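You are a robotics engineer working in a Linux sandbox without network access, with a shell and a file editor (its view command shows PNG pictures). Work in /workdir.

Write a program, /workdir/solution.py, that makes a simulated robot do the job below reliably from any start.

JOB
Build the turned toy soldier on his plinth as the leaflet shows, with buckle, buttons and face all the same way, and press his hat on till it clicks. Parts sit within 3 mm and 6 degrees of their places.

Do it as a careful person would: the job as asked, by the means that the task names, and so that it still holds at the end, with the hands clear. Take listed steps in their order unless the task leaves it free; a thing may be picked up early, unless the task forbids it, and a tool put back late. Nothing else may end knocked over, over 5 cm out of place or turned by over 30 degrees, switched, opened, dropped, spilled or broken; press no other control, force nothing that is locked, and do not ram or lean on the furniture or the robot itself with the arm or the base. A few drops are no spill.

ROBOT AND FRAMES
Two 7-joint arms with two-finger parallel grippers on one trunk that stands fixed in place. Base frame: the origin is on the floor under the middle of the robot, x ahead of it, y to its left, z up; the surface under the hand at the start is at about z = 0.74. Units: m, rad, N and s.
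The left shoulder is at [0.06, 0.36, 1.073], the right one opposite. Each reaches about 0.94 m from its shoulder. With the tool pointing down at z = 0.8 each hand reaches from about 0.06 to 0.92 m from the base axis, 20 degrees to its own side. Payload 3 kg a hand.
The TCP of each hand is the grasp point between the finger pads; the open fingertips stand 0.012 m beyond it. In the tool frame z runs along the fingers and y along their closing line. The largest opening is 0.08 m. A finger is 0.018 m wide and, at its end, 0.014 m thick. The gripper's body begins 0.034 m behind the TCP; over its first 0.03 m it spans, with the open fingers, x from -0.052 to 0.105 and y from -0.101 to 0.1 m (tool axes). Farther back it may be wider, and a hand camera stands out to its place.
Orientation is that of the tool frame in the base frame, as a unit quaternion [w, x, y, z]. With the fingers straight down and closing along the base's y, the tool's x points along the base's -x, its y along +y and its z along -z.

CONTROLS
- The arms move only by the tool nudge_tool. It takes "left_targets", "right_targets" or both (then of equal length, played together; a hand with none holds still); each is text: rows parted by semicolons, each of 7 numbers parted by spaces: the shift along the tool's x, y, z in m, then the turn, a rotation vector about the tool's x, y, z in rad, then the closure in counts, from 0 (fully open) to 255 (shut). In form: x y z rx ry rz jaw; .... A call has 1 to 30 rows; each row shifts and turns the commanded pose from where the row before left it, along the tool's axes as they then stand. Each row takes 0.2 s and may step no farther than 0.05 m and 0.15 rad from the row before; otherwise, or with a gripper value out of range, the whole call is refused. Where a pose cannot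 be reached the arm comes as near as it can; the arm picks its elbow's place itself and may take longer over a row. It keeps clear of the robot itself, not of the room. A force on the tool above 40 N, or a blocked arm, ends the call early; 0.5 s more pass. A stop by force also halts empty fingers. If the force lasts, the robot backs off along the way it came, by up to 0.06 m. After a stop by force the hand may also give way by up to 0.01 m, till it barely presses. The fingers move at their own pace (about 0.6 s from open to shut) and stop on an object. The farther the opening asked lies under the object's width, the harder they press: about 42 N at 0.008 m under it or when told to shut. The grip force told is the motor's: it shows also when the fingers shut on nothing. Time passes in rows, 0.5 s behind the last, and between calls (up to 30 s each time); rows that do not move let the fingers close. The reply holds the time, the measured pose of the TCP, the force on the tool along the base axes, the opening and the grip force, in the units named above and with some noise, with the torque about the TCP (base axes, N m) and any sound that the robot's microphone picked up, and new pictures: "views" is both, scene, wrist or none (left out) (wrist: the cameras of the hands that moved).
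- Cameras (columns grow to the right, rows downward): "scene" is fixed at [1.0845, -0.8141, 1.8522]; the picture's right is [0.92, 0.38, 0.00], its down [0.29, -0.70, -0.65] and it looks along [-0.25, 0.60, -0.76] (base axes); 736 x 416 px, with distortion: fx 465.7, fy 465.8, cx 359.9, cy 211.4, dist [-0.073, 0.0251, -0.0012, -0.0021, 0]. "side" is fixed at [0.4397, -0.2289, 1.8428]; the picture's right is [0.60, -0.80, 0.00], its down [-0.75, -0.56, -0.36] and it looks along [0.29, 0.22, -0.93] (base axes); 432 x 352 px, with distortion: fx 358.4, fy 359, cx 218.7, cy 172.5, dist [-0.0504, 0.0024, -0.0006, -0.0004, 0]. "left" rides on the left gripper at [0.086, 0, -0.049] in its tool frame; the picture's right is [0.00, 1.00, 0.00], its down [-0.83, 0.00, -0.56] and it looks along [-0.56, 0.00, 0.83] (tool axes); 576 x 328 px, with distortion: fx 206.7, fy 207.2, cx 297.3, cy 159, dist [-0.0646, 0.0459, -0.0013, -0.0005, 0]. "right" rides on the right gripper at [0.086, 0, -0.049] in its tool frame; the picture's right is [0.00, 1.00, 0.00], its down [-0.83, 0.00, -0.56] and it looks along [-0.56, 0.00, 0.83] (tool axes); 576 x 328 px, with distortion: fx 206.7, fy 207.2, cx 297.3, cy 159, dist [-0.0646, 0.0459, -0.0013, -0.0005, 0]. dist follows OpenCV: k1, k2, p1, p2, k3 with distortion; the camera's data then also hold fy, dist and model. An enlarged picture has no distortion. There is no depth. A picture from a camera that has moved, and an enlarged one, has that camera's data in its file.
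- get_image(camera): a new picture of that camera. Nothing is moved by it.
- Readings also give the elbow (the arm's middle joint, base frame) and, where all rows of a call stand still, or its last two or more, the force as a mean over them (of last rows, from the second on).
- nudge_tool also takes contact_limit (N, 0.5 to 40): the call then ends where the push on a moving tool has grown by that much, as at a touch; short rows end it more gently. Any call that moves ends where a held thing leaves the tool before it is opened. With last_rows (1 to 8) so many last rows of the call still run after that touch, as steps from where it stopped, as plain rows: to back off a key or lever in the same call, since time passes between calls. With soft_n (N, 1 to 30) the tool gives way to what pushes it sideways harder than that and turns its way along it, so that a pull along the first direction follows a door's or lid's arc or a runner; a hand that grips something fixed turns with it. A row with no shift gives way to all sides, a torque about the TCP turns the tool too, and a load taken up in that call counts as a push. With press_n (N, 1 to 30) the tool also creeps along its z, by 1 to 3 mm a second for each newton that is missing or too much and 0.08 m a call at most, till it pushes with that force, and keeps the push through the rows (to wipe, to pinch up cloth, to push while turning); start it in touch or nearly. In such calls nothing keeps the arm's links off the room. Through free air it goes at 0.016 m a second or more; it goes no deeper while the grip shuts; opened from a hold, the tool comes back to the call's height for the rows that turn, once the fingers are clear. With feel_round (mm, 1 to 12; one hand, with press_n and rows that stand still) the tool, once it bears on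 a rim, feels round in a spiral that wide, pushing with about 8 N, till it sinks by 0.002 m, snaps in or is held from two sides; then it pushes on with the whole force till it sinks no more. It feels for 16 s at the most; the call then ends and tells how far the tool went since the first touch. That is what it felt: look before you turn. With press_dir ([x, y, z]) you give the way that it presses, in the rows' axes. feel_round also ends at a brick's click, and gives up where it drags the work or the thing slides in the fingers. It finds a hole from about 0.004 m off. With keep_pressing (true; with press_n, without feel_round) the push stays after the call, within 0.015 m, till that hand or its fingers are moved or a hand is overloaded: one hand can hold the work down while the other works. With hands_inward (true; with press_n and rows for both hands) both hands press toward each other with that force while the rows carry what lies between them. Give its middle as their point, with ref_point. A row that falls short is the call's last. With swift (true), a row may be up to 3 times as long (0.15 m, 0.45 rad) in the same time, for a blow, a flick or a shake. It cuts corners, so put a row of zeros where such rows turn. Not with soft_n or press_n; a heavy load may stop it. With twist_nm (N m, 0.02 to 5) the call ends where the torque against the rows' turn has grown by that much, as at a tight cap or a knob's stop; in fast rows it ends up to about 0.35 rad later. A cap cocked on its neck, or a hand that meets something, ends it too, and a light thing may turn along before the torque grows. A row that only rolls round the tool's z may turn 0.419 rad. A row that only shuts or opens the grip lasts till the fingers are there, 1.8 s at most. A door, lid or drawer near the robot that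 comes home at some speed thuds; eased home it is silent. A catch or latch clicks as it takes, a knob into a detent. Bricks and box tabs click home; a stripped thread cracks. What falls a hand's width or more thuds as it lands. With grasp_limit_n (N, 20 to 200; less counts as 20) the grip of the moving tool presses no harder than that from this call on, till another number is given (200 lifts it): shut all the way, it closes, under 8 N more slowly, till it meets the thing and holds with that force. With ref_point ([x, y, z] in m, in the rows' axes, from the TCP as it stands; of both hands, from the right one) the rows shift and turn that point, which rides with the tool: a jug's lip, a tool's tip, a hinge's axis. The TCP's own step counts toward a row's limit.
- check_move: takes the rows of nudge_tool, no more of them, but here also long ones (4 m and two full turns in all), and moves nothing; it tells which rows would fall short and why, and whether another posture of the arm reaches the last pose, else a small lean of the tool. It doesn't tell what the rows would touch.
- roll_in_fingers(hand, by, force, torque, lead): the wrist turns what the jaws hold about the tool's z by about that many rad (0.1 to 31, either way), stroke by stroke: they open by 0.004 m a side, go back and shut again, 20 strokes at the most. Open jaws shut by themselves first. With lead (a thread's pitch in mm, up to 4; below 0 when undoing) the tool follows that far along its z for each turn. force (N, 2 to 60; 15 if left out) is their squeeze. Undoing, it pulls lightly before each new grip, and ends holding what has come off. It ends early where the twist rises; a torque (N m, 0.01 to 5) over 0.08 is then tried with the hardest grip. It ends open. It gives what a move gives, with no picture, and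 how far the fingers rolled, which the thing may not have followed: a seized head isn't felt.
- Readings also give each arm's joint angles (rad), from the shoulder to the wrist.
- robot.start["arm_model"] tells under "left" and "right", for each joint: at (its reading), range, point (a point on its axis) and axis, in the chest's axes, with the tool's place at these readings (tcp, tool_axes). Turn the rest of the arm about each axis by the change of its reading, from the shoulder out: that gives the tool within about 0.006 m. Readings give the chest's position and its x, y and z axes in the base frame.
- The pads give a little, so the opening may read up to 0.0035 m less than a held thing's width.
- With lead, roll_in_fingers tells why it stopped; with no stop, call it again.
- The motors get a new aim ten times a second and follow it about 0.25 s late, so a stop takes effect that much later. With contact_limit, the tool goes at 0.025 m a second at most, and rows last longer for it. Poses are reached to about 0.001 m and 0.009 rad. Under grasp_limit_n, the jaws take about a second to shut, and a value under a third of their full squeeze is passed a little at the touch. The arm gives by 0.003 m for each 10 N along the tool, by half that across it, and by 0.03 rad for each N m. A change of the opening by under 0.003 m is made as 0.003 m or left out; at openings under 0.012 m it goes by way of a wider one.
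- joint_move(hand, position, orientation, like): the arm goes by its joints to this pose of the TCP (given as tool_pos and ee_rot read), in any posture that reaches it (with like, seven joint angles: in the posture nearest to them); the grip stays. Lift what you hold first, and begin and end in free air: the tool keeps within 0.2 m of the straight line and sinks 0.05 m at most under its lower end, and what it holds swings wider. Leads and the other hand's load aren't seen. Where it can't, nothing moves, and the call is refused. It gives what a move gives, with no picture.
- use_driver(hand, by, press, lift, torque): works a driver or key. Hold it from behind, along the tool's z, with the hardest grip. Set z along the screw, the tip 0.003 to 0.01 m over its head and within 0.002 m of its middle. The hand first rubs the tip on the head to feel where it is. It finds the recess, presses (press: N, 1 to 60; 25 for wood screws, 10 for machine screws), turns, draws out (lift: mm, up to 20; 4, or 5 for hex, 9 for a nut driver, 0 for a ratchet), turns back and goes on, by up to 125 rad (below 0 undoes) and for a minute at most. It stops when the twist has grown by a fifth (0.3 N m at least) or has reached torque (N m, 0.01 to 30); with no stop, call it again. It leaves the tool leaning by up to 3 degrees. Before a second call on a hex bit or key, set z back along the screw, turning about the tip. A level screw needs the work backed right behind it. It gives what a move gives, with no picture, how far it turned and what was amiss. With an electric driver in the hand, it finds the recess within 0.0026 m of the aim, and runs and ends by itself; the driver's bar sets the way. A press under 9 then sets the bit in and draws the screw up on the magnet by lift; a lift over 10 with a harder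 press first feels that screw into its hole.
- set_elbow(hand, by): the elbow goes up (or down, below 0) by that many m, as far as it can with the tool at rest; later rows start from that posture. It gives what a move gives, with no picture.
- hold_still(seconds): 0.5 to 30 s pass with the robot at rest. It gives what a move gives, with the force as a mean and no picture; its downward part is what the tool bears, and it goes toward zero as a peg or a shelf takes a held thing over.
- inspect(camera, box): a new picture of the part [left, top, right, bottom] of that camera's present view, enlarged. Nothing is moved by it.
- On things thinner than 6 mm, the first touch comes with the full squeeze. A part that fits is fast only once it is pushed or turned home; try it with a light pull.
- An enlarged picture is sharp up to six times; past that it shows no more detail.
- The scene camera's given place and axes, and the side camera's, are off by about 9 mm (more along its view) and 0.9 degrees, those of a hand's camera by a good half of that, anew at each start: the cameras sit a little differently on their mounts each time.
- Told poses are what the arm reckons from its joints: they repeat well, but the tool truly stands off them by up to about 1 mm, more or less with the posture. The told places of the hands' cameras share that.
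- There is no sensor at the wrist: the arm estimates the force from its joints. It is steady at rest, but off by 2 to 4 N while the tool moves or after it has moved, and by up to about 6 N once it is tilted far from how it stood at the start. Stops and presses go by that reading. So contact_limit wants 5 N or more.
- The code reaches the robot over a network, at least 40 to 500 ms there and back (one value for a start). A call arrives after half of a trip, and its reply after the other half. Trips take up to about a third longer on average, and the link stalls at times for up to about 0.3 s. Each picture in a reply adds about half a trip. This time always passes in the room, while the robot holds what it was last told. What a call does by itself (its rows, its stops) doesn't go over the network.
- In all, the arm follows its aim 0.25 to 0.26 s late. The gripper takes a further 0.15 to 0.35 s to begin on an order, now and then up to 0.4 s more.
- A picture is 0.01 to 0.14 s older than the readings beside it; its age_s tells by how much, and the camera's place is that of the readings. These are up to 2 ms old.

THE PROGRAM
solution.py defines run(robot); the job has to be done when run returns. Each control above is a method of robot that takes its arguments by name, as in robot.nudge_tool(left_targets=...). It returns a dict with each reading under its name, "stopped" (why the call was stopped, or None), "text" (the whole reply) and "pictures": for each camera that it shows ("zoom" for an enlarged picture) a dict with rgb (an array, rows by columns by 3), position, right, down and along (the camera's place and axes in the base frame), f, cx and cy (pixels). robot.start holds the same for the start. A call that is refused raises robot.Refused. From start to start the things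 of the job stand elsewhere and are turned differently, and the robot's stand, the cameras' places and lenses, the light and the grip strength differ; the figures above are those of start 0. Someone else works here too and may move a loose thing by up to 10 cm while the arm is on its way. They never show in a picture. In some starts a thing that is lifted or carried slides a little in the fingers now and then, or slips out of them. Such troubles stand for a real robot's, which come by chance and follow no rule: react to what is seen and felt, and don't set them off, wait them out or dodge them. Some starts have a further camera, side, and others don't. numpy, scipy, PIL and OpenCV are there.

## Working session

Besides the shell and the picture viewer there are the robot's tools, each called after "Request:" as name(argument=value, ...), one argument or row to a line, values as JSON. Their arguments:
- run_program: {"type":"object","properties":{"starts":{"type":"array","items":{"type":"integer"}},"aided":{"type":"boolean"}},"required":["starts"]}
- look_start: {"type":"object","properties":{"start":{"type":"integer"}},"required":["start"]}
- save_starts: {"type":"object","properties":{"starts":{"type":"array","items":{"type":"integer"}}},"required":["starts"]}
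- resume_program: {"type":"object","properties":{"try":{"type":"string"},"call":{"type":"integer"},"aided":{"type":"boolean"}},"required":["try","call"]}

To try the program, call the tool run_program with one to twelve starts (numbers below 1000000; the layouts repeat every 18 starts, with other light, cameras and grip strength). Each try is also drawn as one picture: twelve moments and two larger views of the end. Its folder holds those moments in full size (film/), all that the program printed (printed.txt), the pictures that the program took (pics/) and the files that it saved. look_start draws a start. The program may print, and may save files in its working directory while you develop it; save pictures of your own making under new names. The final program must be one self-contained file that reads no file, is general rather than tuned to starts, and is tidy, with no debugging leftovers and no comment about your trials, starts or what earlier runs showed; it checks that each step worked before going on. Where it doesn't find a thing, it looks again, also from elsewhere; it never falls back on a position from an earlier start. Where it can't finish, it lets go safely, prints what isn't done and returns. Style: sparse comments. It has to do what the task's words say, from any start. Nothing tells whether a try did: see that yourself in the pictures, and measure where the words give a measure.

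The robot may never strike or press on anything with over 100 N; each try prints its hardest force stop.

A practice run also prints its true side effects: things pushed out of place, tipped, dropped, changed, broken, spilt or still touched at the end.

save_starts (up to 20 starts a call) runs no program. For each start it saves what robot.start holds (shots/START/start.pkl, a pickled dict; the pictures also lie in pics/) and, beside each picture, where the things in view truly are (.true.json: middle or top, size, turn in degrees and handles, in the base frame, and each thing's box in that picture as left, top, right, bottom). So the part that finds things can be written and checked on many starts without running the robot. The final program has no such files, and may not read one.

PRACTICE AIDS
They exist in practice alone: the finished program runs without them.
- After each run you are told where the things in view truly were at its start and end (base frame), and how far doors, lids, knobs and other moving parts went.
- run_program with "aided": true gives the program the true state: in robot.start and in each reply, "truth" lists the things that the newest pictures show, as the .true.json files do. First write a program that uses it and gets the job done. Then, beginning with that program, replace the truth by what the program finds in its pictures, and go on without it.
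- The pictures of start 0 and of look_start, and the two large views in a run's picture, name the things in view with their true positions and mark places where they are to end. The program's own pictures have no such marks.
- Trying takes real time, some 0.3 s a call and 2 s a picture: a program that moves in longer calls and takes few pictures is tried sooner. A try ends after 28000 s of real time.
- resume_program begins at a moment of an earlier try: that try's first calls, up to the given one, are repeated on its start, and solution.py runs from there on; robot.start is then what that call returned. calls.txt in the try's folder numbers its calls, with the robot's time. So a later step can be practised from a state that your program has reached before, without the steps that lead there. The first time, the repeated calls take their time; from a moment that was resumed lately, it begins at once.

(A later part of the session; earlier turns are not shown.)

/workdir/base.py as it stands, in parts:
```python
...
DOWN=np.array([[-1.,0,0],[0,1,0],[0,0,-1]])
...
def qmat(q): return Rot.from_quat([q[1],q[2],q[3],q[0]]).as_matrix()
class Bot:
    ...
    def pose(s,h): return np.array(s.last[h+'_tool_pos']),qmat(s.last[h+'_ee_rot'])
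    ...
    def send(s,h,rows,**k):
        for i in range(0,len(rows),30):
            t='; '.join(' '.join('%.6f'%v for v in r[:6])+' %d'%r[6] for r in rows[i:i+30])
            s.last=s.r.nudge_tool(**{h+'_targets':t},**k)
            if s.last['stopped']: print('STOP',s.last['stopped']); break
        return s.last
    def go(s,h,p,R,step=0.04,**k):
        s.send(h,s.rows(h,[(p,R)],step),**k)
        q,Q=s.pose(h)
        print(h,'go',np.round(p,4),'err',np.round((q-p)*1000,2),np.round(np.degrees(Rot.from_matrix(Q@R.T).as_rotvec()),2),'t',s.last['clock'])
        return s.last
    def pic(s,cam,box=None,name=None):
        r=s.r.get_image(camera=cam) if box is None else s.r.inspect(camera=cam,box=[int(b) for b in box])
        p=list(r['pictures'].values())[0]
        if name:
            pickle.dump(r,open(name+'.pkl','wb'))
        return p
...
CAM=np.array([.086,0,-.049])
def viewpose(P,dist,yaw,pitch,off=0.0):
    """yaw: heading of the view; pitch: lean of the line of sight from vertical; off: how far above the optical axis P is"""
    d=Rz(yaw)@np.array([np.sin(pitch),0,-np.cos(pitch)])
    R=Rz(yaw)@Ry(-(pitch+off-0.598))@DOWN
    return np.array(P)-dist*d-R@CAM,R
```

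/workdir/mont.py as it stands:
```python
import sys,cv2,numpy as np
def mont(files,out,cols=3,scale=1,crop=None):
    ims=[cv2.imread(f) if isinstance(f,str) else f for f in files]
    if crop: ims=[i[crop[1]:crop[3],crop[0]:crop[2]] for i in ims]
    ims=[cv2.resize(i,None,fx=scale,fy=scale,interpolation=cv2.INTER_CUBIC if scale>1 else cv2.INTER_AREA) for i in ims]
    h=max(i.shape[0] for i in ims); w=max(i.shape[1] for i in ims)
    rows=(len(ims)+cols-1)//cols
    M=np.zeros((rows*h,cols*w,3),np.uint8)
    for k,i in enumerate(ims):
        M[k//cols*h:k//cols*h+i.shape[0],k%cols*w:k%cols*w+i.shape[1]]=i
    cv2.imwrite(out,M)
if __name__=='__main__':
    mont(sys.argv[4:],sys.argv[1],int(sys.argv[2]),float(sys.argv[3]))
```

View /workdir/v/a.png

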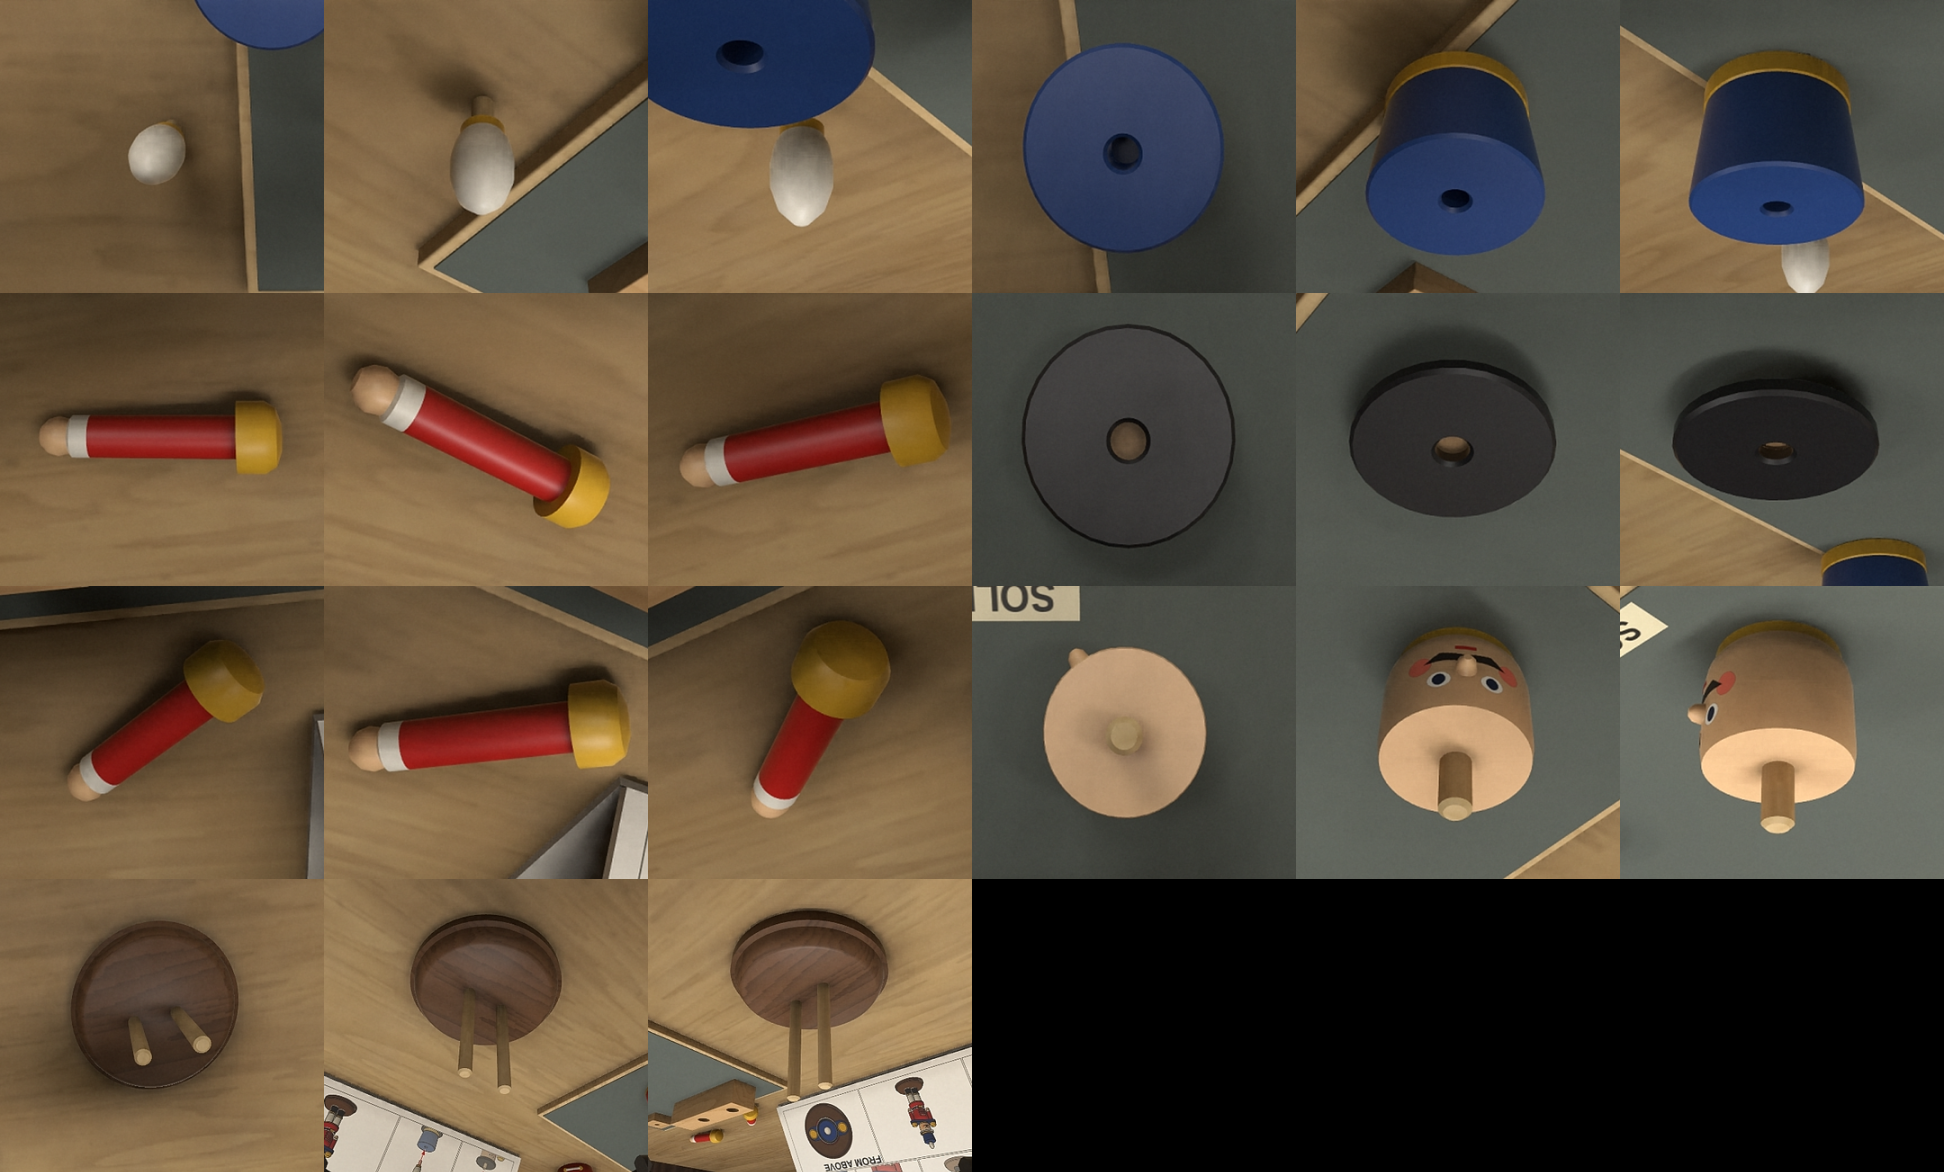

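View /workdir/v/b.png

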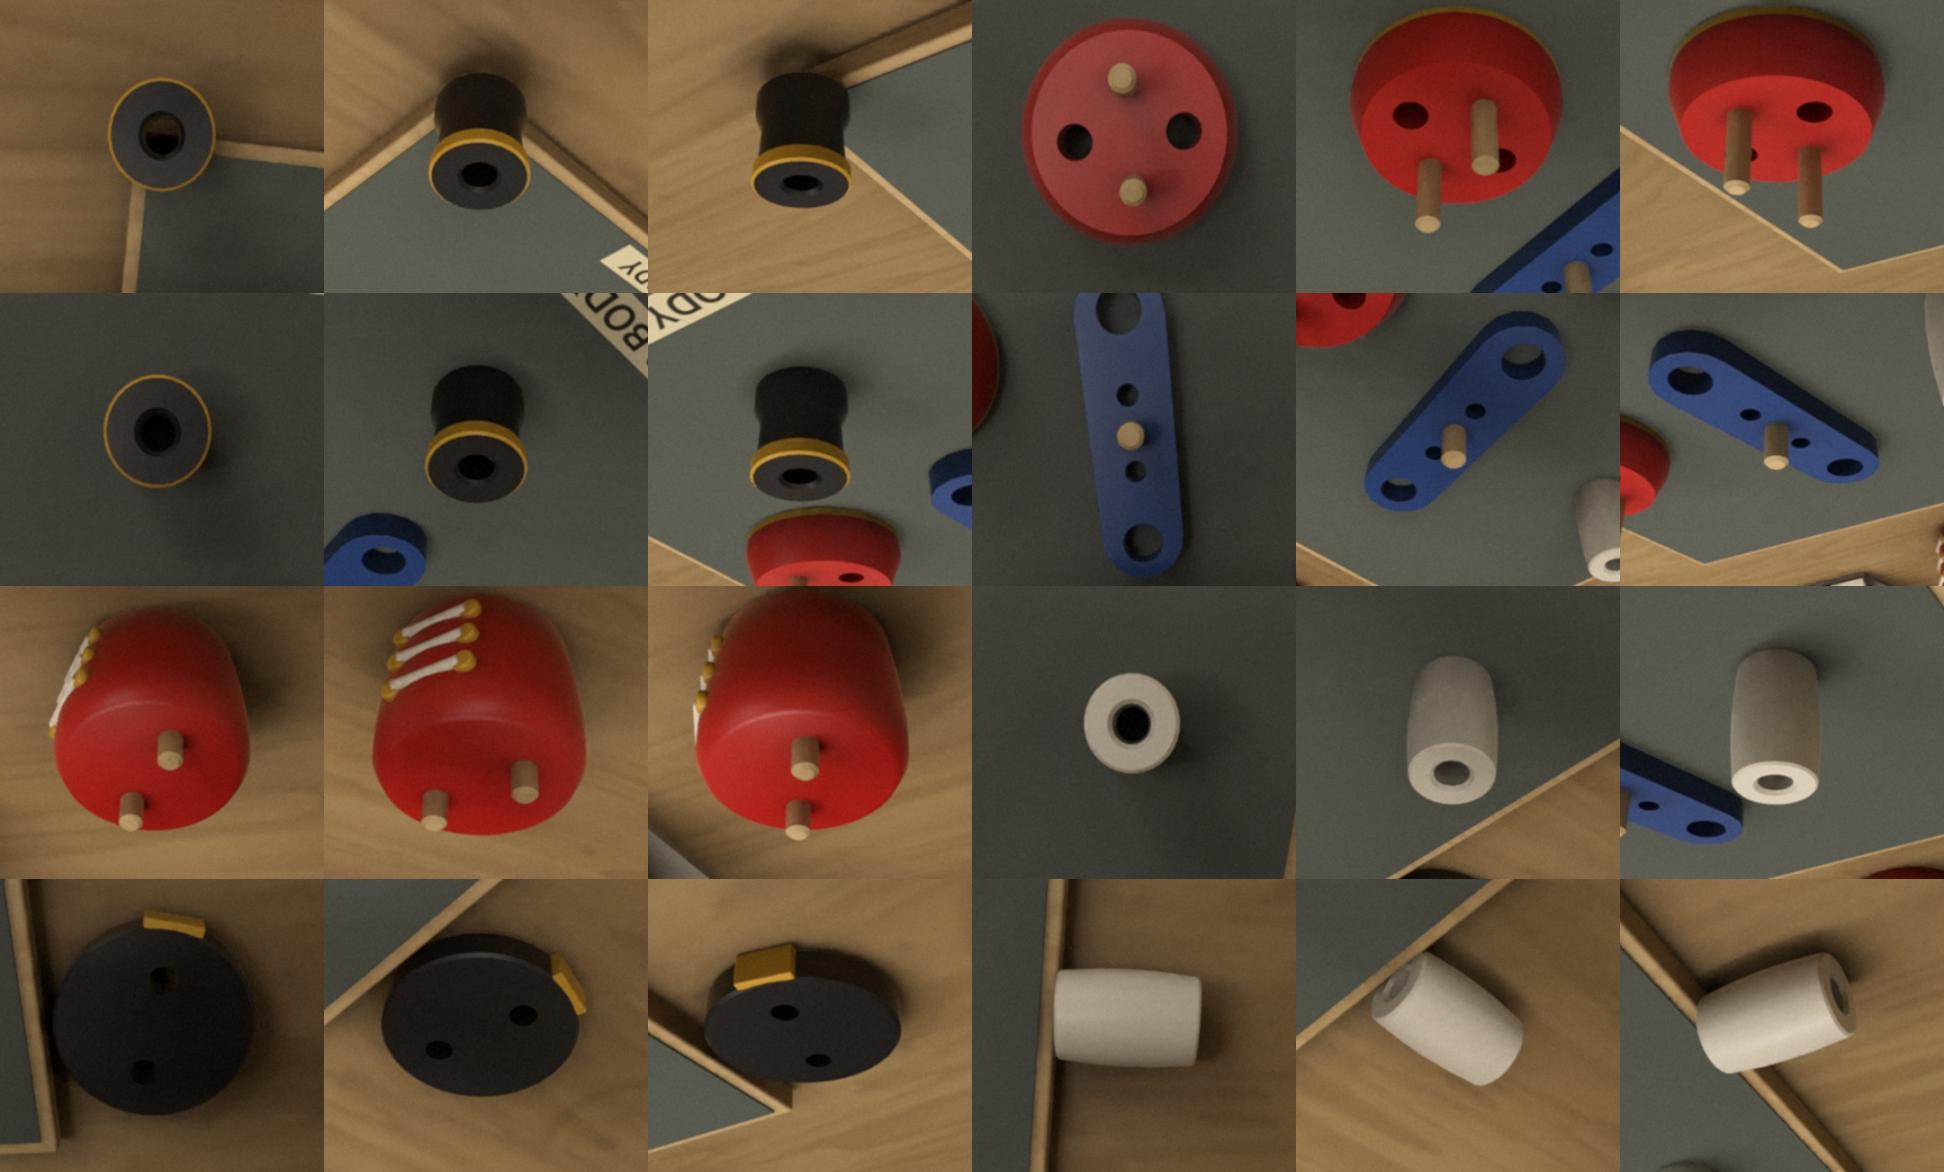

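View /workdir/runs/005_start1/film.png

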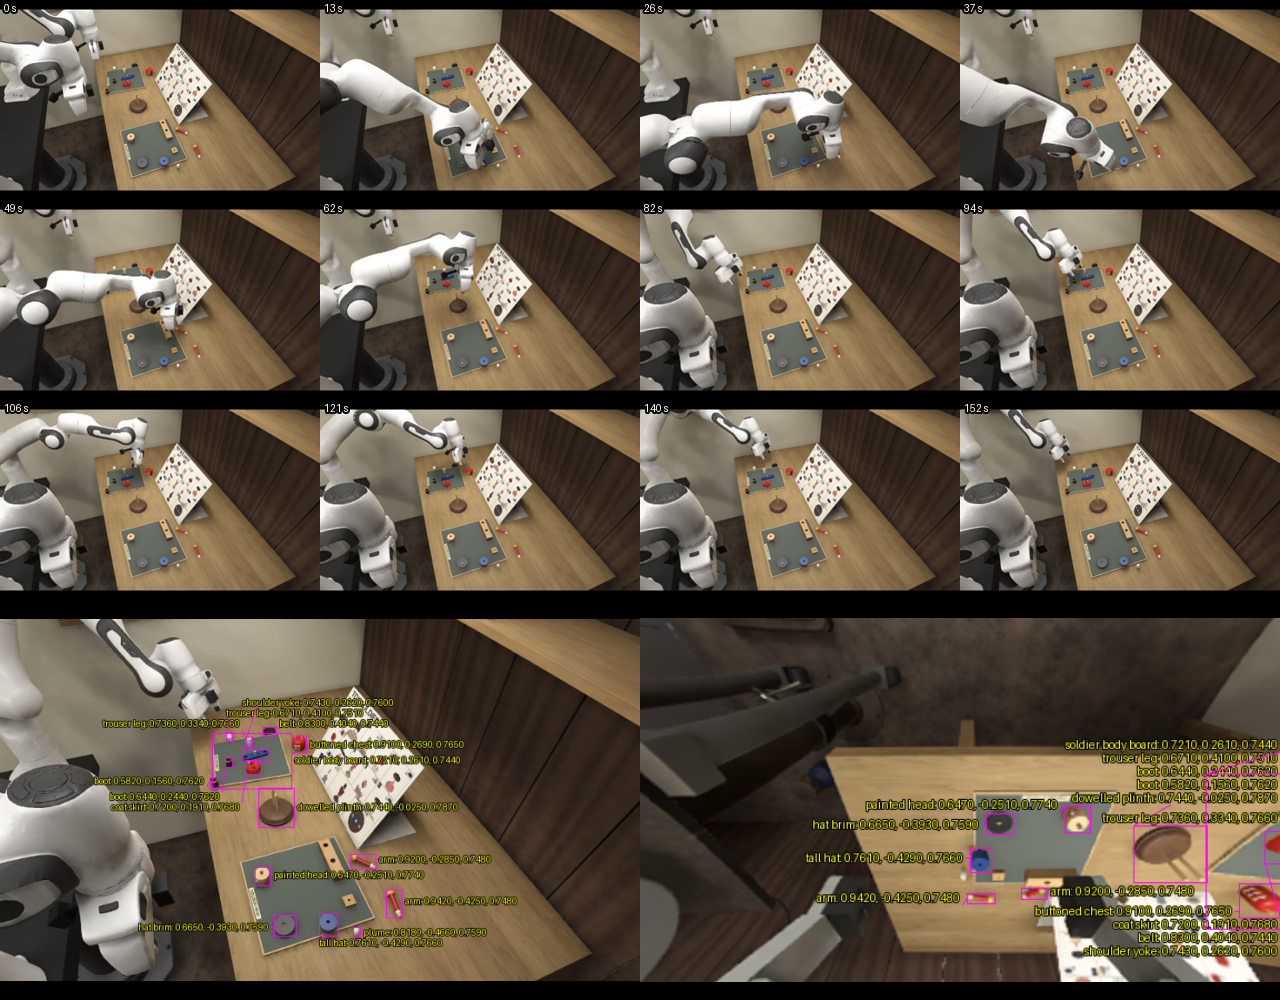

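```bash
cd /workdir; python3 -c "
import pickle,numpy as np
from base import *
np.set_printoptions(precision=4,suppress=True,linewidth=150)
L=pickle.load(open('runs/005_start1/close.pkl','rb'))
for l in L[::4]:
    p,R=l['pose'];c=l['c']
    print(l['h'],R.T@(c['position']-p),R.T@c['right'],R.T@c['along'],c['f'],c['cx'],c['cy'])
print(L[-1]['q'],L[-2]['q'])
for s in range(0,18,2):
    d=pickle.load(open(f'shots/{s}/start.pkl','rb'))
    for h in('left','right'):
        c=d['pictures'][h];p=np.array(d[h+'_tool_pos']);R=qmat(d[h+'_ee_rot'])
        print(s,h,R.T@(c['position']-p),R.T@c['right'],R.T@c['along'],c['f'],c['fy'],c['cx'],c['cy'],c['rgb'].shape,d['chest position'])
d=pickle.load(open(f'shots/0/start.pkl','rb'))
"; cat runs/005_start1/pics/010_zoom.json; ls runs/005_start1/film
```

```text
right [ 0.0851 -0.0003 -0.0494] [-0.001   1.      0.0008] [-0.563  -0.0012  0.8265] 811.9 461.5 166.8
right [ 0.0857 -0.0006 -0.049 ] [-0.0035  1.0001  0.0018] [-0.5617 -0.0034  0.8274] 817.0 289.3 163.1
right [ 0.0844 -0.     -0.0489] [0.0012 1.     0.0004] [-0.5624  0.0004  0.8268] 817.0 285.2 163.1
right [ 0.0842  0.0002 -0.05  ] [ 0.0008  1.     -0.0004] [-0.5652  0.0008  0.825 ] 807.0 184.6 3.9
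right [ 0.0856 -0.001  -0.0489] [-0.0018  0.9999 -0.0007] [-0.56   -0.0005  0.8285] 817.0 293.3 163.1
right [ 0.0849  0.0002 -0.0483] [ 0.      1.0001 -0.0013] [-0.5629  0.0012  0.8265] 403.0 288.2 162.6
left [ 0.0859  0.     -0.0478] [0.0014 1.     0.0045] [-0.5602 -0.0029  0.8284] 808.6 292.5 412.4
left [ 0.087  -0.0005 -0.0485] [-0.0024  1.     -0.0014] [-0.5622 -0.0002  0.827 ] 817.0 285.2 163.1
left [ 0.0861 -0.0006 -0.0484] [ 0.0009  1.     -0.0002] [-0.5633  0.0007  0.8263] 610.5 285.7 164.4
left [ 0.0864 -0.0011 -0.0481] [-0.0027  1.     -0.0008] [-0.5626 -0.0009  0.8267] 808.6 288.5 408.4
left [ 0.0869 -0.0004 -0.048 ] [-0.0059  1.      0.0006] [-0.562  -0.0037  0.8272] 818.6 293.3 166.8
left [ 0.0858 -0.0013 -0.0487] [-0.0019  1.     -0.0005] [-0.5628 -0.0006  0.8266] 817.0 264.9 202.9
[-0.965, 0.539, 0.742, 2.307, -0.326, 0.197, -0.593] [-0.213, 0.407, 0.164, 2.176, -0.346, 0.463, 0.937]
0 left [ 0.0871  0.     -0.0481] [-0.0009  1.     -0.0006] [-0.5638  0.      0.826 ] 206.7 207.2 297.3 159.0 (328, 576, 3) [-0.0002, 0.0, 1.073]
0 right [ 0.0855 -0.0009 -0.049 ] [-0.0008  1.     -0.0004] [-0.5631 -0.0002  0.8264] 206.7 207.2 297.3 159.0 (328, 576, 3) [-0.0002, 0.0, 1.073]
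2 left [ 0.0868 -0.0001 -0.0487] [0.0002 1.     0.0005] [-0.5626 -0.0003  0.8268] 206.7 207.2 297.3 159.0 (328, 576, 3) [-0.0, -0.0001, 1.073]
2 right [ 0.0857 -0.0014 -0.0488] [0.0006 1.     0.0004] [-0.5625 -0.0001  0.8268] 206.7 207.2 297.3 159.0 (328, 576, 3) [-0.0, -0.0001, 1.073]
4 left [ 0.0868 -0.0009 -0.0484] [ 0.001   1.     -0.0031] [-0.5612  0.0032  0.8277] 206.7 207.2 297.3 159.0 (328, 576, 3) [0.0002, 0.0001, 1.0732]
4 right [ 0.0851 -0.0008 -0.0488] [ 0.001   1.     -0.0027] [-0.5615  0.0027  0.8275] 206.7 207.2 297.3 159.0 (328, 576, 3) [0.0002, 0.0001, 1.0732]
6 left [ 0.0854 -0.0007 -0.0471] [-0.001  1.     0.   ] [-0.5626 -0.0006  0.8266] 206.7 207.2 297.3 159.0 (328, 576, 3) [0.0002, -0.0001, 1.0729]
6 right [ 0.0851 -0.0002 -0.049 ] [-0.0012  1.      0.0004] [-0.5619 -0.001   0.8272] 206.7 207.2 297.3 159.0 (328, 576, 3) [0.0002, -0.0001, 1.0729]
8 left [ 0.0853 -0.0005 -0.0484] [-0.001   1.      0.0011] [-0.563  -0.0015  0.8265] 206.7 207.2 297.3 159.0 (328, 576, 3) [0.0, -0.0, 1.073]
8 right [ 0.0838  0.0009 -0.0462] [-0.0012  1.      0.0015] [-0.5627 -0.0018  0.8267] 206.7 207.2 297.3 159.0 (328, 576, 3) [0.0, -0.0, 1.073]
10 left [ 0.0865 -0.0004 -0.0487] [-0.0005  1.     -0.0005] [-0.5635  0.0002  0.8262] 206.7 207.2 297.3 159.0 (328, 576, 3) [-0.0, 0.0001, 1.073]
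10 right [ 0.0857 -0.0009 -0.049 ] [-0.0006  1.      0.0001] [-0.5624 -0.0004  0.8269] 206.7 207.2 297.3 159.0 (328, 576, 3) [-0.0, 0.0001, 1.073]
12 left [ 0.086  -0.0007 -0.0483] [ 0.0005  1.     -0.0003] [-0.5627  0.0005  0.8266] 206.7 207.2 297.3 159.0 (328, 576, 3) [0.0, -0.0001, 1.0731]
12 right [ 0.0855  0.0008 -0.0491] [-0.0008  1.     -0.0001] [-0.5629 -0.0004  0.8265] 206.7 207.2 297.3 159.0 (328, 576, 3) [0.0, -0.0001, 1.0731]
14 left [ 0.0856 -0.0007 -0.0486] [-0.0001  1.     -0.0005] [-0.5621  0.0005  0.827 ] 206.7 207.2 297.3 159.0 (328, 576, 3) [-0.0001, -0.0, 1.0729]
14 right [ 0.0849  0.0003 -0.049 ] [ 0.0012  1.     -0.0008] [-0.5626  0.0013  0.8268] 206.7 207.2 297.3 159.0 (328, 576, 3) [-0.0001, -0.0, 1.0729]
16 left [ 0.0849 -0.0006 -0.0487] [0.0001 1.     0.0011] [-0.5613 -0.001   0.8276] 206.7 207.2 297.3 159.0 (328, 576, 3) [0.0001, 0.0001, 1.0729]
16 right [ 0.0854  0.0008 -0.049 ] [0.0006 1.     0.0018] [-0.5608 -0.0012  0.828 ] 206.7 207.2 297.3 159.0 (328, 576, 3) [0.0001, 0.0001, 1.0729]
00_0s.png
01_13s.png
02_26s.png
03_37s.png
04_49s.png
05_62s.png
06_82s.png
07_94s.png
08_106s.png
09_121s.png
10_140s.png
11_152s.pngcat: runs/005_start1/pics/010_zoom.json: No such file or directory
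```

```bash
cd /workdir; cat > t1.py <<'E'
def run(robot):
    b=Bot(robot); log=[]
    rng=np.random.default_rng(0)
    def snap(h,box,tag):
        r=robot.hold_still(seconds=0.5); b.last=r
        c=b.pic(h,box)
        log.append(dict(h=h,tag=tag,pose=b.pose(h),c=c,q=r[h+'_joint angles'],w=r[h+'_width']))
    for h,o,sg in (('right','left',-1),('left','right',1)):
        b.go(o,[0.45,-sg*0.42,1.05],DOWN)
        b.go(h,[0.62,sg*0.2,1.0],DOWN)
        P=np.array([0.74,sg*0.2,0.75])
        for yaw,pitch,d in [(0,0.3,0.3),(0,0.6,0.3),(0,0.9,0.3),(0.5,0.9,0.3),(0.5,0.5,0.25),(1.0,0.4,0.3),(1.2,0.7,0.3),(0.3,0.6,0.4),(-0.3,0.6,0.22),(-0.5,0.9,0.3),(-0.6,0.4,0.3),(-1.2,0.6,0.3),(-0.8,0.7,0.38),(0,0.6,0.3)]:
            if sg>0 and yaw<-0.4: pitch=min(pitch,0.6)
            p,R=viewpose(P,d,yaw,pitch,0.2)
            b.go(h,p,R)
            snap(h,[144,30,432,194],'ba')
            snap(h,[0,0,576,328],'ba1')
        b.go(h,[0.68,sg*0.15,0.9],DOWN)
        for j in (0,128,255):
            b.jaw[h]=j; b.send(h,[[0]*6+[j]])
            for box in ([[120,200,312,310],[282,200,474,310]] if j==0 else [[200,200,392,310]]):
                snap(h,box,'finger')
        b.jaw[h]=0; b.send(h,[[0]*7])
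        for k in range(16):
            p0=b.pose(h)[0]
            d=[0.0003,0,0] if k<5 else [-0.0003,0,0] if k<10 else [0,0.0003,0] if k<13 else [0,-0.0003,0]
            b.send(h,[d+[0,0,0,0]])
            print('small',d,np.round((b.pose(h)[0]-p0)*1000,2),b.last[h+'_ee_rot'],b.last[h+'_wrist_force'],b.last['clock'])
    pickle.dump(log,open('cal.pkl','wb'))
E
cat base.py t1.py > solution.py
```

```text
(no output)
```

Request:
run_program(
  starts=[1],
)

```text
start 1: the program ran to its end; ended at 216 s after 202 calls; force stops 0; side effects: none; picture: runs/006_start1/film.png
truly, at the start (base frame, m): dowelled plinth middle [0.744, -0.025, 0.787], turned -84.0 degrees; boot middle [0.582, 0.156, 0.762], turned -99.0 degrees; trouser leg middle [0.736, 0.334, 0.766], turned 140.0 degrees; boot middle [0.644, 0.244, 0.762], turned -95.0 degrees; trouser leg middle [0.671, 0.41, 0.751], turned 178.0 degrees; coat skirt middle [0.72, 0.191, 0.768], turned -83.0 degrees; belt middle [0.83, 0.404, 0.744], turned -110.0 degrees; buttoned chest middle [0.91, 0.269, 0.765], turned -32.0 degrees; shoulder yoke middle [0.743, 0.262, 0.76], turned 5.0 degrees; arm middle [0.92, -0.285, 0.748], turned -138.0 degrees; arm middle [0.942, -0.425, 0.748], turned -169.0 degrees; painted head middle [0.647, -0.251, 0.774], turned -57.0 degrees; hat brim middle [0.665, -0.393, 0.759], turned -90.0 degrees; plume middle [0.818, -0.466, 0.759], turned 93.0 degrees; tall hat middle [0.761, -0.429, 0.766], turned -41.0 degrees; soldier body board middle [0.721, 0.261, 0.744], turned -95.0 degrees
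truly, at the end (base frame, m): dowelled plinth middle [0.744, -0.025, 0.787], turned -84.0 degrees; boot middle [0.582, 0.156, 0.762], turned -99.0 degrees; trouser leg middle [0.736, 0.334, 0.766], turned 140.0 degrees; boot middle [0.644, 0.244, 0.762], turned -95.0 degrees; trouser leg middle [0.671, 0.41, 0.751], turned 178.0 degrees; coat skirt middle [0.72, 0.191, 0.768], turned -83.0 degrees; belt middle [0.83, 0.404, 0.744], turned -110.0 degrees; buttoned chest middle [0.91, 0.269, 0.765], turned -32.0 degrees; shoulder yoke middle [0.743, 0.262, 0.76], turned 5.0 degrees; arm middle [0.92, -0.285, 0.748], turned -138.0 degrees; arm middle [0.942, -0.425, 0.748], turned -169.0 degrees; painted head middle [0.647, -0.251, 0.774], turned -57.0 degrees; hat brim middle [0.665, -0.393, 0.759], turned -90.0 degrees; plume middle [0.818, -0.466, 0.759], turned 93.0 degrees; tall hat middle [0.761, -0.429, 0.766], turned -41.0 degrees; soldier body board middle [0.721, 0.261, 0.744], turned -95.0 degrees
 [ 0.11 -0.13  0.01] t 118.5
left go [0.604  0.2    0.9349] err [-0.67 -0.1  -0.11] [ 0.03 -0.31  0.36] t 123.3
left go [0.6206 0.1348 0.9349] err [-0.52 -0.38 -0.51] [-0.23 -0.    0.23] t 128.6
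left go [0.7143 0.1859 0.9294] err [ 0.53 -0.75  0.69] [-0.05  0.39 -0.12] t 133.6
left go [0.7234 0.1741 0.9775] err [ 0.2  -0.84 -0.39] [ 0.21 -0.03  0.09] t 138.8
left go [0.705  0.11   0.9582] err [ 0.2   0.02 -0.55] [ 0.04 -0.11  0.22] t 144.4
left go [0.6141 0.1611 1.0494] err [-0.01  0.04  0.32] [ 0.08  0.33 -0.18] t 151.0
left go [0.7112 0.2089 0.9008] err [0.39 0.19 1.18] [-0.17 -0.36  0.06] t 156.2
left go [0.6739 0.2361 0.9669] err [ 0.19 -0.31 -0.55] [ 0.21  0.26 -0.31] t 161.1
left go [0.7146 0.2174 0.9775] err [ 0.16 -0.05  1.81] [ 0.14 -0.05 -0.06] t 165.7
left go [0.7127 0.2702 0.9669] err [-0.21  0.01 -0.15] [-0.02 -0.26 -0.33] t 171.2
left go [0.6561 0.2864 1.0329] err [-0.16  0.17  0.02] [0.   0.24 0.06] t 176.4
left go [0.6647 0.2    0.9669] err [0.31 0.5  0.45] [-0.24 -0.13  0.09] t 182.0
left go [0.68 0.15 0.9 ] err [ 0.2  0.9 -0.2] [ 0.11 -0.23  0.34] t 187.6
small [0.0003, 0, 0] [0. 0. 0.] [-0.002, -0.003, 1.0, 0.002] [1.1, 0.4, 0.3] 201.2
small [0.0003, 0, 0] [-0.8  0.4  0.1] [-0.002, -0.003, 1.0, 0.002] [1.1, -0.9, 0.2] 202.2
small [0.0003, 0, 0] [ 0.   0.  -0.1] [-0.002, -0.003, 1.0, 0.002] [1.2, -1.0, 0.2] 203.2
small [0.0003, 0, 0] [0. 0. 0.] [-0.002, -0.003, 1.0, 0.002] [1.1, -1.1, 0.1] 204.2
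small [0.0003, 0, 0] [-1.   0.3  0.3] [-0.002, -0.003, 1.0, 0.002] [1.0, -1.0, 0.5] 205.2
small [-0.0003, 0, 0] [ 0.8 -0.4  0. ] [-0.002, -0.003, 1.0, 0.002] [1.4, -1.2, 0.3] 206.2
small [-0.0003, 0, 0] [-0.1  0.   0. ] [-0.002, -0.003, 1.0, 0.002] [1.6, -1.1, 0.2] 207.2
small [-0.0003, 0, 0] [0.1 0.  0. ] [-0.002, -0.003, 1.0, 0.002] [1.4, -1.3, 0.2] 208.2
small [-0.0003, 0, 0] [0. 0. 0.] [-0.002, -0.003, 1.0, 0.002] [1.5, -1.1, 0.1] 209.2
small [-0.0003, 0, 0] [ 1.1 -0.4 -0.3] [-0.003, -0.003, 1.0, 0.002] [-0.6, -0.6, 0.1] 210.1
small [0, 0.0003, 0] [0.2 0.5 0.1] [-0.002, -0.003, 1.0, 0.002] [0.6, -0.2, -0.5] 211.1
small [0, 0.0003, 0] [-0.1  0.5  0.3] [-0.002, -0.003, 1.0, 0.002] [0.4, -0.4, 0.0] 212.1
small [0, 0.0003, 0] [0. 0. 0.] [-0.002, -0.003, 1.0, 0.002] [0.3, -0.5, -0.1] 213.1
small [0, -0.0003, 0] [0. 0. 0.] [-0.002, -0.003, 1.0, 0.002] [0.5, -0.5, -0.1] 214.1
small [0, -0.0003, 0] [0. 0. 0.] [-0.002, -0.003, 1.0, 0.002] [0.4, -0.6, 0.0] 215.1
small [0, -0.0003, 0] [-0.4 -1.  -0.1] [-0.002, -0.003, 1.0, 0.002] [1.6, -0.3, -0.8] 216.1
```

```bash
cd /workdir; cat > ba.py <<'E'
import pickle,sys,cv2,numpy as np
from base import *
from scipy.optimize import least_squares
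from scipy.sparse import lil_matrix
np.set_printoptions(precision=2,suppress=True,linewidth=170)
L=pickle.load(open(sys.argv[1],'rb'))
h=sys.argv[2]
V=[l for l in L if l['h']==h and l['tag']=='ba']
sift=cv2.SIFT_create(3000,contrastThreshold=0.01)
for v in V:
    g=cv2.cvtColor(v['c']['rgb'],cv2.COLOR_RGB2GRAY)
    k,d=sift.detectAndCompute(g,None); c=v['c']
    v['uv']=np.array([x.pt for x in k])-0.25; v['d']=d
    v['n']=(v['uv']-[c['cx'],c['cy']])/c['f']
    v['Rc']=np.stack([c['right'],c['down'],c['along']],1); u,_,w=np.linalg.svd(v['Rc']); v['Rc']=u@w
    p,R=v['pose']
    print(len(k),R.T@(c['position']-p)*1000,Rot.from_matrix(R.T@v['Rc']).as_euler('xyz')*1000)
bf=cv2.BFMatcher(); pairs=[]
for i in range(len(V)):
    for j in range(i):
        m=[a for a,b in bf.knnMatch(V[i]['d'],V[j]['d'],k=2) if a.distance<0.75*b.distance]
        if len(m)<15: continue
        a=np.array([x.queryIdx for x in m]);b=np.array([x.trainIdx for x in m])
        pairs.append((i,j,a,b))
def rays(v,idx,Rc):
    d=np.c_[v['n'][idx],np.ones(len(idx))]; d/=np.linalg.norm(d,axis=1)[:,None]
    return d@Rc.T
def epi(poses,pairs):
    out=[]
    for i,j,a,b in pairs:
        (p,R),(q,Q)=poses[i],poses[j]
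        t=q-p
        if np.linalg.norm(t)<0.02: continue
        t=t/np.linalg.norm(t); r1=rays(V[i],a,R); r2=rays(V[j],b,Q)
        n1=np.cross(t,r1); n2=np.cross(t,r2)
        out.append((n1*r2).sum(1)/np.sqrt((n1**2).sum(1)+(n2**2).sum(1))*410)
    return np.concatenate(out)
R0=Rot.from_matrix(V[0]['pose'][1].T@V[0]['Rc']).as_matrix()
for mode in('cam','tool'):
    def base(v):
        if mode=='cam': return v['c']['position'],v['Rc']
        p,R=v['pose']; return p+R@CAM,R@np.array([[0,-.8266,-.5628],[1,0,0],[0,-.5628,.8266]])
    def poses(x,free=False):
        o=[]
        for k,v in enumerate(V):
            p,R=base(v); p=p+R@x[:3]*1e-3; R=R@Rot.from_rotvec(x[3:6]*1e-3).as_matrix()
            if free: y=x[6+6*k:12+6*k]*1e-3; p=p+y[:3]; R=Rot.from_rotvec(y[3:]).as_matrix()@R
            o.append((p,R))
        return o
    x=np.zeros(6)
    for s in(5,1,0.4): r=least_squares(lambda x:epi(poses(x),pairs),x,loss='cauchy',f_scale=s);x=r.x
    print(mode,x,'med',np.median(abs(r.fun)),len(r.fun))
    r=least_squares(lambda x:np.r_[epi(poses(x,True),pairs),x[6:]*0.3],np.r_[x,np.zeros(6*len(V))],loss='cauchy',f_scale=0.4,max_nfev=15)
    print(r.x[:6],'med',np.median(abs(r.fun)));print(r.x[6:].reshape(-1,6).T)
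E
python3 ba.py runs/006_start1/cal.pkl right; python3 ba.py runs/006_start1/cal.pkl left | tail -18
```

```text
308 [ 84.91  -0.75 -49.34] [-597.17    0.49 1571.88]
479 [ 84.89  -1.   -48.77] [-598.29    0.5  1570.12]
523 [ 85.27  -0.4  -48.53] [-597.32    0.33 1570.6 ]
514 [ 85.46  -0.98 -48.97] [-597.9    -1.78 1571.64]
274 [ 85.49  -0.92 -48.64] [-598.86   -0.63 1571.71]
469 [ 85.64  -0.92 -48.98] [-597.08   -0.93 1572.65]
521 [ 85.96  -1.16 -48.87] [-595.79   -1.06 1571.8 ]
737 [ 85.13  -0.92 -48.74] [-597.86   -0.94 1570.57]
221 [ 84.97   0.05 -48.71] [-598.11   -2.01 1570.83]
553 [ 84.87   0.08 -48.65] [-597.58   -0.72 1571.04]
361 [ 84.7    0.28 -48.98] [-597.96   -0.65 1570.57]
419 [ 85.11   0.4  -48.99] [-597.75    0.15 1571.22]
709 [ 84.96   0.5  -48.59] [-598.74   -0.67 1572.06]
414 [ 84.99  -0.56 -48.98] [-598.49    0.18 1572.11]
cam [ 2.14 -2.35  2.22 -9.03 -7.04  2.38] med 2.9073898033157985 2861
[ 2.46 -2.41  3.93 -8.16 -8.36  3.59] med 2.1137021368958266
[[-0.18 -0.26 -0.05 -0.14  0.31 -0.08 -0.19  1.1  -0.22  0.01  0.17  0.23 -0.01 -0.22]
 [-0.05  0.85 -0.46  0.43  0.2  -0.02  0.18 -0.65  0.01 -0.23 -0.46  0.16  0.2  -0.1 ]
 [ 0.13 -0.18  0.02 -0.43  0.26 -0.07  0.16  0.49  0.05 -0.27  0.18  0.2  -0.28 -0.24]
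 [-0.16 -2.68  0.55 -0.13 -0.96  0.3  -0.06  0.97 -0.18 -0.01  0.63  0.43 -0.74 -0.01]
 [-0.35 -0.66  0.06 -0.57  0.51  0.42 -0.14  2.43 -0.11 -0.26  0.6   0.04 -0.02 -0.01]
 [-0.38 -0.66  0.15 -1.03  0.64 -1.09 -0.41  2.54 -0.5   0.75  1.46  2.87  0.32 -0.36]]
tool [ 2.37 -2.47  3.24 -9.19 -8.16  3.55] med 2.7770161077304887 2861
[ 2.15 -1.9   3.33 -7.5  -7.8   3.87] med 2.127192024616577
[[-0.34 -0.22 -0.14 -0.23  0.33 -0.09 -0.02  1.15 -0.2   0.16  0.26 -0.04  0.06 -0.21]
 [-0.02  0.67 -0.25  0.36  0.22  0.04  0.01 -0.87  0.47 -0.28 -0.47  0.03  0.08 -0.1 ]
 [ 0.35 -0.28 -0.04 -0.27  0.09 -0.08 -0.23  0.43 -0.13 -0.04  0.13  0.34 -0.21 -0.01]
 [-0.03 -2.46  1.12 -0.2  -0.64  0.3  -0.36  0.6  -1.84 -0.02  0.41  0.58 -1.24  0.63]
 [-0.26 -1.48  0.37 -1.42  0.2   0.39 -0.06  1.79  0.13  0.06  0.61  0.24 -0.39 -0.6 ]
 [-0.62  0.21  0.77 -2.17  0.65 -1.9  -0.58  3.21 -0.59  0.9   2.91  3.47 -0.09 -0.78]]
956 [ 85.32  -0.89 -48.25] [-598.82   -0.7  1572.81]
855 [ 86.76  -0.78 -48.51] [-598.06    0.19 1571.43]
cam [  1.06   1.32   4.65  -4.4    4.6  -16.15] med 2.817995847030782 4702
[  1.12   0.51   4.17  -5.69   4.63 -15.42] med 2.559633977830102
[[-0.17  0.32 -0.02 -0.16 -0.12  0.03  0.01 -0.28  0.59 -0.02 -0.41  0.14 -0.3   0.51]
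 [ 0.64  0.06 -0.16  0.1  -0.3   0.57 -0.14 -0.34 -0.24  0.26 -0.02 -0.12 -0.07 -0.07]
 [ 0.26 -0.16 -0.36 -0.23  0.26  0.03 -0.18 -0.07  0.24  0.26  0.06 -0.54 -0.3   0.99]
 [-3.08 -0.06 -0.39 -0.51  1.03 -0.73  0.17  1.08  0.87 -0.19 -0.23 -0.25  0.55  0.09]
 [-0.63  0.19  0.21 -0.2  -0.07 -0.37  0.31 -0.36  2.38 -0.1  -0.93  0.66 -0.09  2.16]
 [-0.33 -0.33  0.4  -0.02  0.18 -0.61 -0.37  0.2   0.24 -0.55  0.43  0.19  0.48 -0.06]]
tool [  1.33   0.97   4.76  -5.58   2.64 -14.96] med 2.7808368812413944 4702
[  1.23   0.95   4.09  -4.39   3.8  -13.89] med 2.540927086998815
[[-0.1   0.18 -0.11 -0.04 -0.01 -0.02  0.08 -0.16  0.47 -0.17 -0.3   0.09 -0.11  0.25]
 [ 0.62 -0.03 -0.23  0.03 -0.27  0.36 -0.04 -0.54 -0.28  0.51  0.23 -0.21 -0.52  0.43]
 [ 0.34  0.05 -0.28 -0.46  0.11  0.01 -0.24  0.03  0.29  0.13 -0.36 -0.2  -0.11  0.92]
 [-3.35 -0.12 -0.36 -0.87  2.   -0.56  0.23  0.31  1.69  0.35 -0.13 -0.58  0.18  0.31]
 [-0.75  0.23  1.35 -0.6  -0.08 -0.65  0.53 -0.72  2.37  0.13 -2.05  3.32 -0.21  2.06]
 [-0.33 -0.05  0.68  0.25 -0.05  0.16 -0.65  0.58 -0.23 -0.67 -0.32  0.84 -0.08 -0.05]]
```

```bash
cd /workdir; python3 - <<'E'
import re
s=open('ba.py').read()
s=s.replace("    print(len(k),","    0 and print(len(k),")
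s=s.replace("        pairs.append((i,j,a,b))","""        H,ok=cv2.findHomography(V[i]['uv'][a],V[j]['uv'][b],cv2.RANSAC,3.0)
        if ok is None or ok.sum()<15: continue
        ok=ok[:,0]>0; pairs.append((i,j,a[ok],b[ok]))""")
s=s.replace("R0=Rot","print([(i,j,len(a)) for i,j,a,b in pairs])\nR0=Rot")
open('ba.py','w').write(s)
E
python3 ba.py runs/006_start1/cal.pkl right;python3 ba.py runs/006_start1/cal.pkl left
python3 -c "
import pickle,numpy as np,cv2
from base import *
from mont import mont
np.set_printoptions(precision=2,suppress=True,linewidth=150)
L=pickle.load(open('runs/006_start1/cal.pkl','rb'))
for h in('right','left'):
    V=[l for l in L if l['h']==h and l['tag']=='ba']
    A=np.vstack([np.c_[l['pose'][1],np.eye(3)] for l in V]);y=np.concatenate([l['c']['position']-l['pose'][0] for l in V])*1000
    x=np.linalg.lstsq(A,y,rcond=None)[0];print(x,(A@x-y).reshape(-1,3).T)
ims=[cv2.cvtColor(l['c']['rgb'],cv2.COLOR_RGB2BGR) for l in L if l['tag']=='finger']
print([l['w'] for l in L if l['tag']=='finger'])
mont(ims+[cv2.cvtColor(L[2]['c']['rgb'],cv2.COLOR_RGB2BGR)],'v/a.png',3,1)
"
```

```text
[(1, 0, 16), (3, 2, 17), (4, 1, 16), (5, 2, 15), (5, 4, 17), (6, 5, 27), (7, 1, 34), (7, 2, 25), (7, 3, 18), (7, 4, 24), (9, 2, 26), (10, 9, 18), (11, 8, 21), (12, 1, 16), (12, 9, 30), (12, 10, 28), (12, 11, 27), (13, 0, 15), (13, 1, 87), (13, 7, 29), (13, 12, 17)]
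cam [ 1.96 -2.81  3.73 -9.04 -7.62  4.63] med 0.28052459310355704 436
[  3.91  -1.9    2.97  -8.83 -11.82   7.94] med 0.1699721259338729
[[ 0.06  0.06  0.3  -0.16  0.68 -0.46 -0.25  0.2  -0.09  0.19 -0.2   0.3  -0.34 -0.2 ]
 [-0.04  0.23 -0.55 -0.4   0.28  0.19 -0.08  0.04 -0.04 -0.46 -0.24  0.75  0.11  0.25]
 [-0.13 -0.12  0.06  0.29 -0.11  0.43  0.19  0.07  0.15 -0.16 -0.04  0.14 -0.33 -0.44]
 [ 0.09 -0.49 -0.13  0.2  -0.28  0.17 -0.11  0.63 -0.04  0.22 -0.01  0.02 -0.17  0.19]
 [-0.2   0.17 -0.   -0.31  0.09  0.01 -0.07  0.07 -0.12  0.42  0.01 -0.03 -0.13  0.21]
 [-0.01 -0.13  0.11 -2.55  0.07  0.03  0.31  1.09 -0.08  0.11 -0.14  0.25 -0.01 -1.55]]
tool [ 2.75 -2.34  4.07 -8.42 -9.09  3.02] med 0.32902882298046654 436
[ 3.21 -1.79  2.65 -8.57 -9.28  6.62] med 0.16657818996191773
[[-0.01  0.13  0.26 -0.33  0.62 -0.44 -0.17  0.34 -0.17  0.25 -0.16  0.32 -0.41 -0.15]
 [-0.1   0.15 -0.28 -0.41  0.38  0.19 -0.03 -0.33  0.06 -0.39 -0.15  0.72 -0.13  0.48]
 [ 0.03 -0.07 -0.25  0.48 -0.12  0.5   0.07  0.07  0.03 -0.03 -0.21  0.05 -0.26 -0.21]
 [-0.03 -0.47 -0.02  0.13 -0.14  0.19 -0.12  0.22 -0.02  0.2   0.06  0.02 -0.22  0.33]
 [-0.13  0.06  0.21 -0.53  0.17  0.02 -0.05 -0.02 -0.07  0.58  0.03  0.03 -0.29  0.06]
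 [-0.28  0.12  0.08 -4.41 -0.08 -0.12  0.31  1.23 -0.05  0.22  0.03  0.36 -0.5  -2.98]]
[(2, 1, 18), (3, 2, 27), (5, 3, 17), (5, 4, 23), (6, 5, 40), (7, 1, 34), (7, 2, 48), (7, 3, 28), (7, 5, 48), (7, 6, 15), (8, 1, 21), (8, 2, 15), (9, 1, 18), (9, 8, 33), (10, 0, 18), (10, 9, 19), (11, 2, 15), (11, 3, 17), (11, 5, 18), (11, 7, 17), (11, 9, 16), (11, 10, 16), (12, 5, 17), (12, 7, 33), (12, 9, 42), (12, 10, 32), (12, 11, 59), (13, 0, 17), (13, 1, 105), (13, 2, 24), (13, 3, 15), (13, 7, 48), (13, 8, 22), (13, 9, 28), (13, 12, 18)]
cam [  1.01   1.68   4.41  -3.89   4.96 -16.94] med 0.27824293327658545 876
[  0.88   0.4    4.04  -4.48   4.03 -12.32] med 0.18466065089187722
[[ 0.03 -0.19  0.1  -0.27 -0.44  0.27  0.34 -0.36  0.12  0.12 -0.19 -0.03  0.28  0.18]
 [-0.25 -0.58  0.06 -0.   -0.11  0.43  0.12  0.17  0.08  0.68  0.29 -0.47 -0.17 -0.19]
 [ 1.16  0.3  -0.4   0.07  0.22 -0.36  0.   -0.25 -0.5   0.54 -0.07 -1.27 -0.03  0.54]
 [-0.02 -0.16 -0.91  0.42  0.    0.08  0.14  0.06 -0.26 -0.05 -0.34  0.03  1.41  0.14]
 [-0.05  0.12  0.33  0.36 -0.05 -0.37  0.4  -0.87 -0.39  0.24 -0.31 -0.73  0.44  0.57]
 [-0.84  0.27 -0.21 -0.6   1.43 -0.08  0.35 -0.06  0.08 -1.22  0.85  0.34 -0.26  0.13]]
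tool [  1.35   1.02   4.6   -5.18   2.69 -15.95] med 0.2956073577615673 876
[  0.9    1.12   3.61  -3.22   3.33 -12.11] med 0.19213852231873196
[[ 0.09 -0.25 -0.1   0.04 -0.42  0.14  0.38 -0.29  0.13  0.03  0.13 -0.45  0.6  -0.  ]
 [-0.41 -0.55  0.06 -0.07  0.04  0.16  0.22 -0.15  0.1   0.98  0.64 -0.73 -0.45  0.31]
 [ 1.31  0.45 -0.61 -0.09  0.33 -0.3  -0.03 -0.18 -0.45  0.48 -0.25 -1.13  0.16  0.48]
 [-0.09 -0.3  -0.85  0.16  0.07 -0.04  0.2  -0.33  0.06  0.36 -0.12 -0.29  0.64  0.41]
 [-0.08  0.02  0.56  0.28 -0.03 -0.53  0.58 -1.44 -0.32  0.38 -0.63 -0.04  0.08  0.4 ]
 [-0.87  0.47 -0.02 -0.34  0.75  0.3   0.17  0.15 -0.37 -1.18  0.27  1.41 -0.94  0.05]]
[ 85.83  -0.05 -49.31   0.94  -0.49  -0.31] [[ 0.02 -0.08  0.08  0.07  0.17  0.1  -0.1  -0.08 -0.   -0.14 -0.17  0.24 -0.18  0.06]
 [ 0.21  0.46 -0.14  0.09  0.08 -0.18 -0.09  0.1  -0.31 -0.05 -0.12  0.06 -0.13  0.02]
 [-0.26  0.03  0.1  -0.2   0.32  0.01  0.15  0.11  0.1  -0.19  0.02 -0.14  0.12 -0.16]]
[ 85.93  -0.02 -48.96  -0.42  -1.03  -0.49] [[ 0.14  0.13  0.09 -0.12 -0.12  0.07 -0.1  -0.03 -0.02  0.18 -0.23  0.02 -0.31  0.31]
 [ 0.03  0.05  0.12  0.21 -0.12  0.03 -0.23  0.21 -0.03  0.   -0.12  0.02  0.11 -0.27]
 [-0.01 -0.2  -0.16  0.25  0.15 -0.01 -0.13  0.01 -0.18 -0.12  0.26 -0.07  0.09  0.12]]
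[0.0799, 0.0799, 0.04, 0.0, 0.0799, 0.0799, 0.04, 0.0]
```

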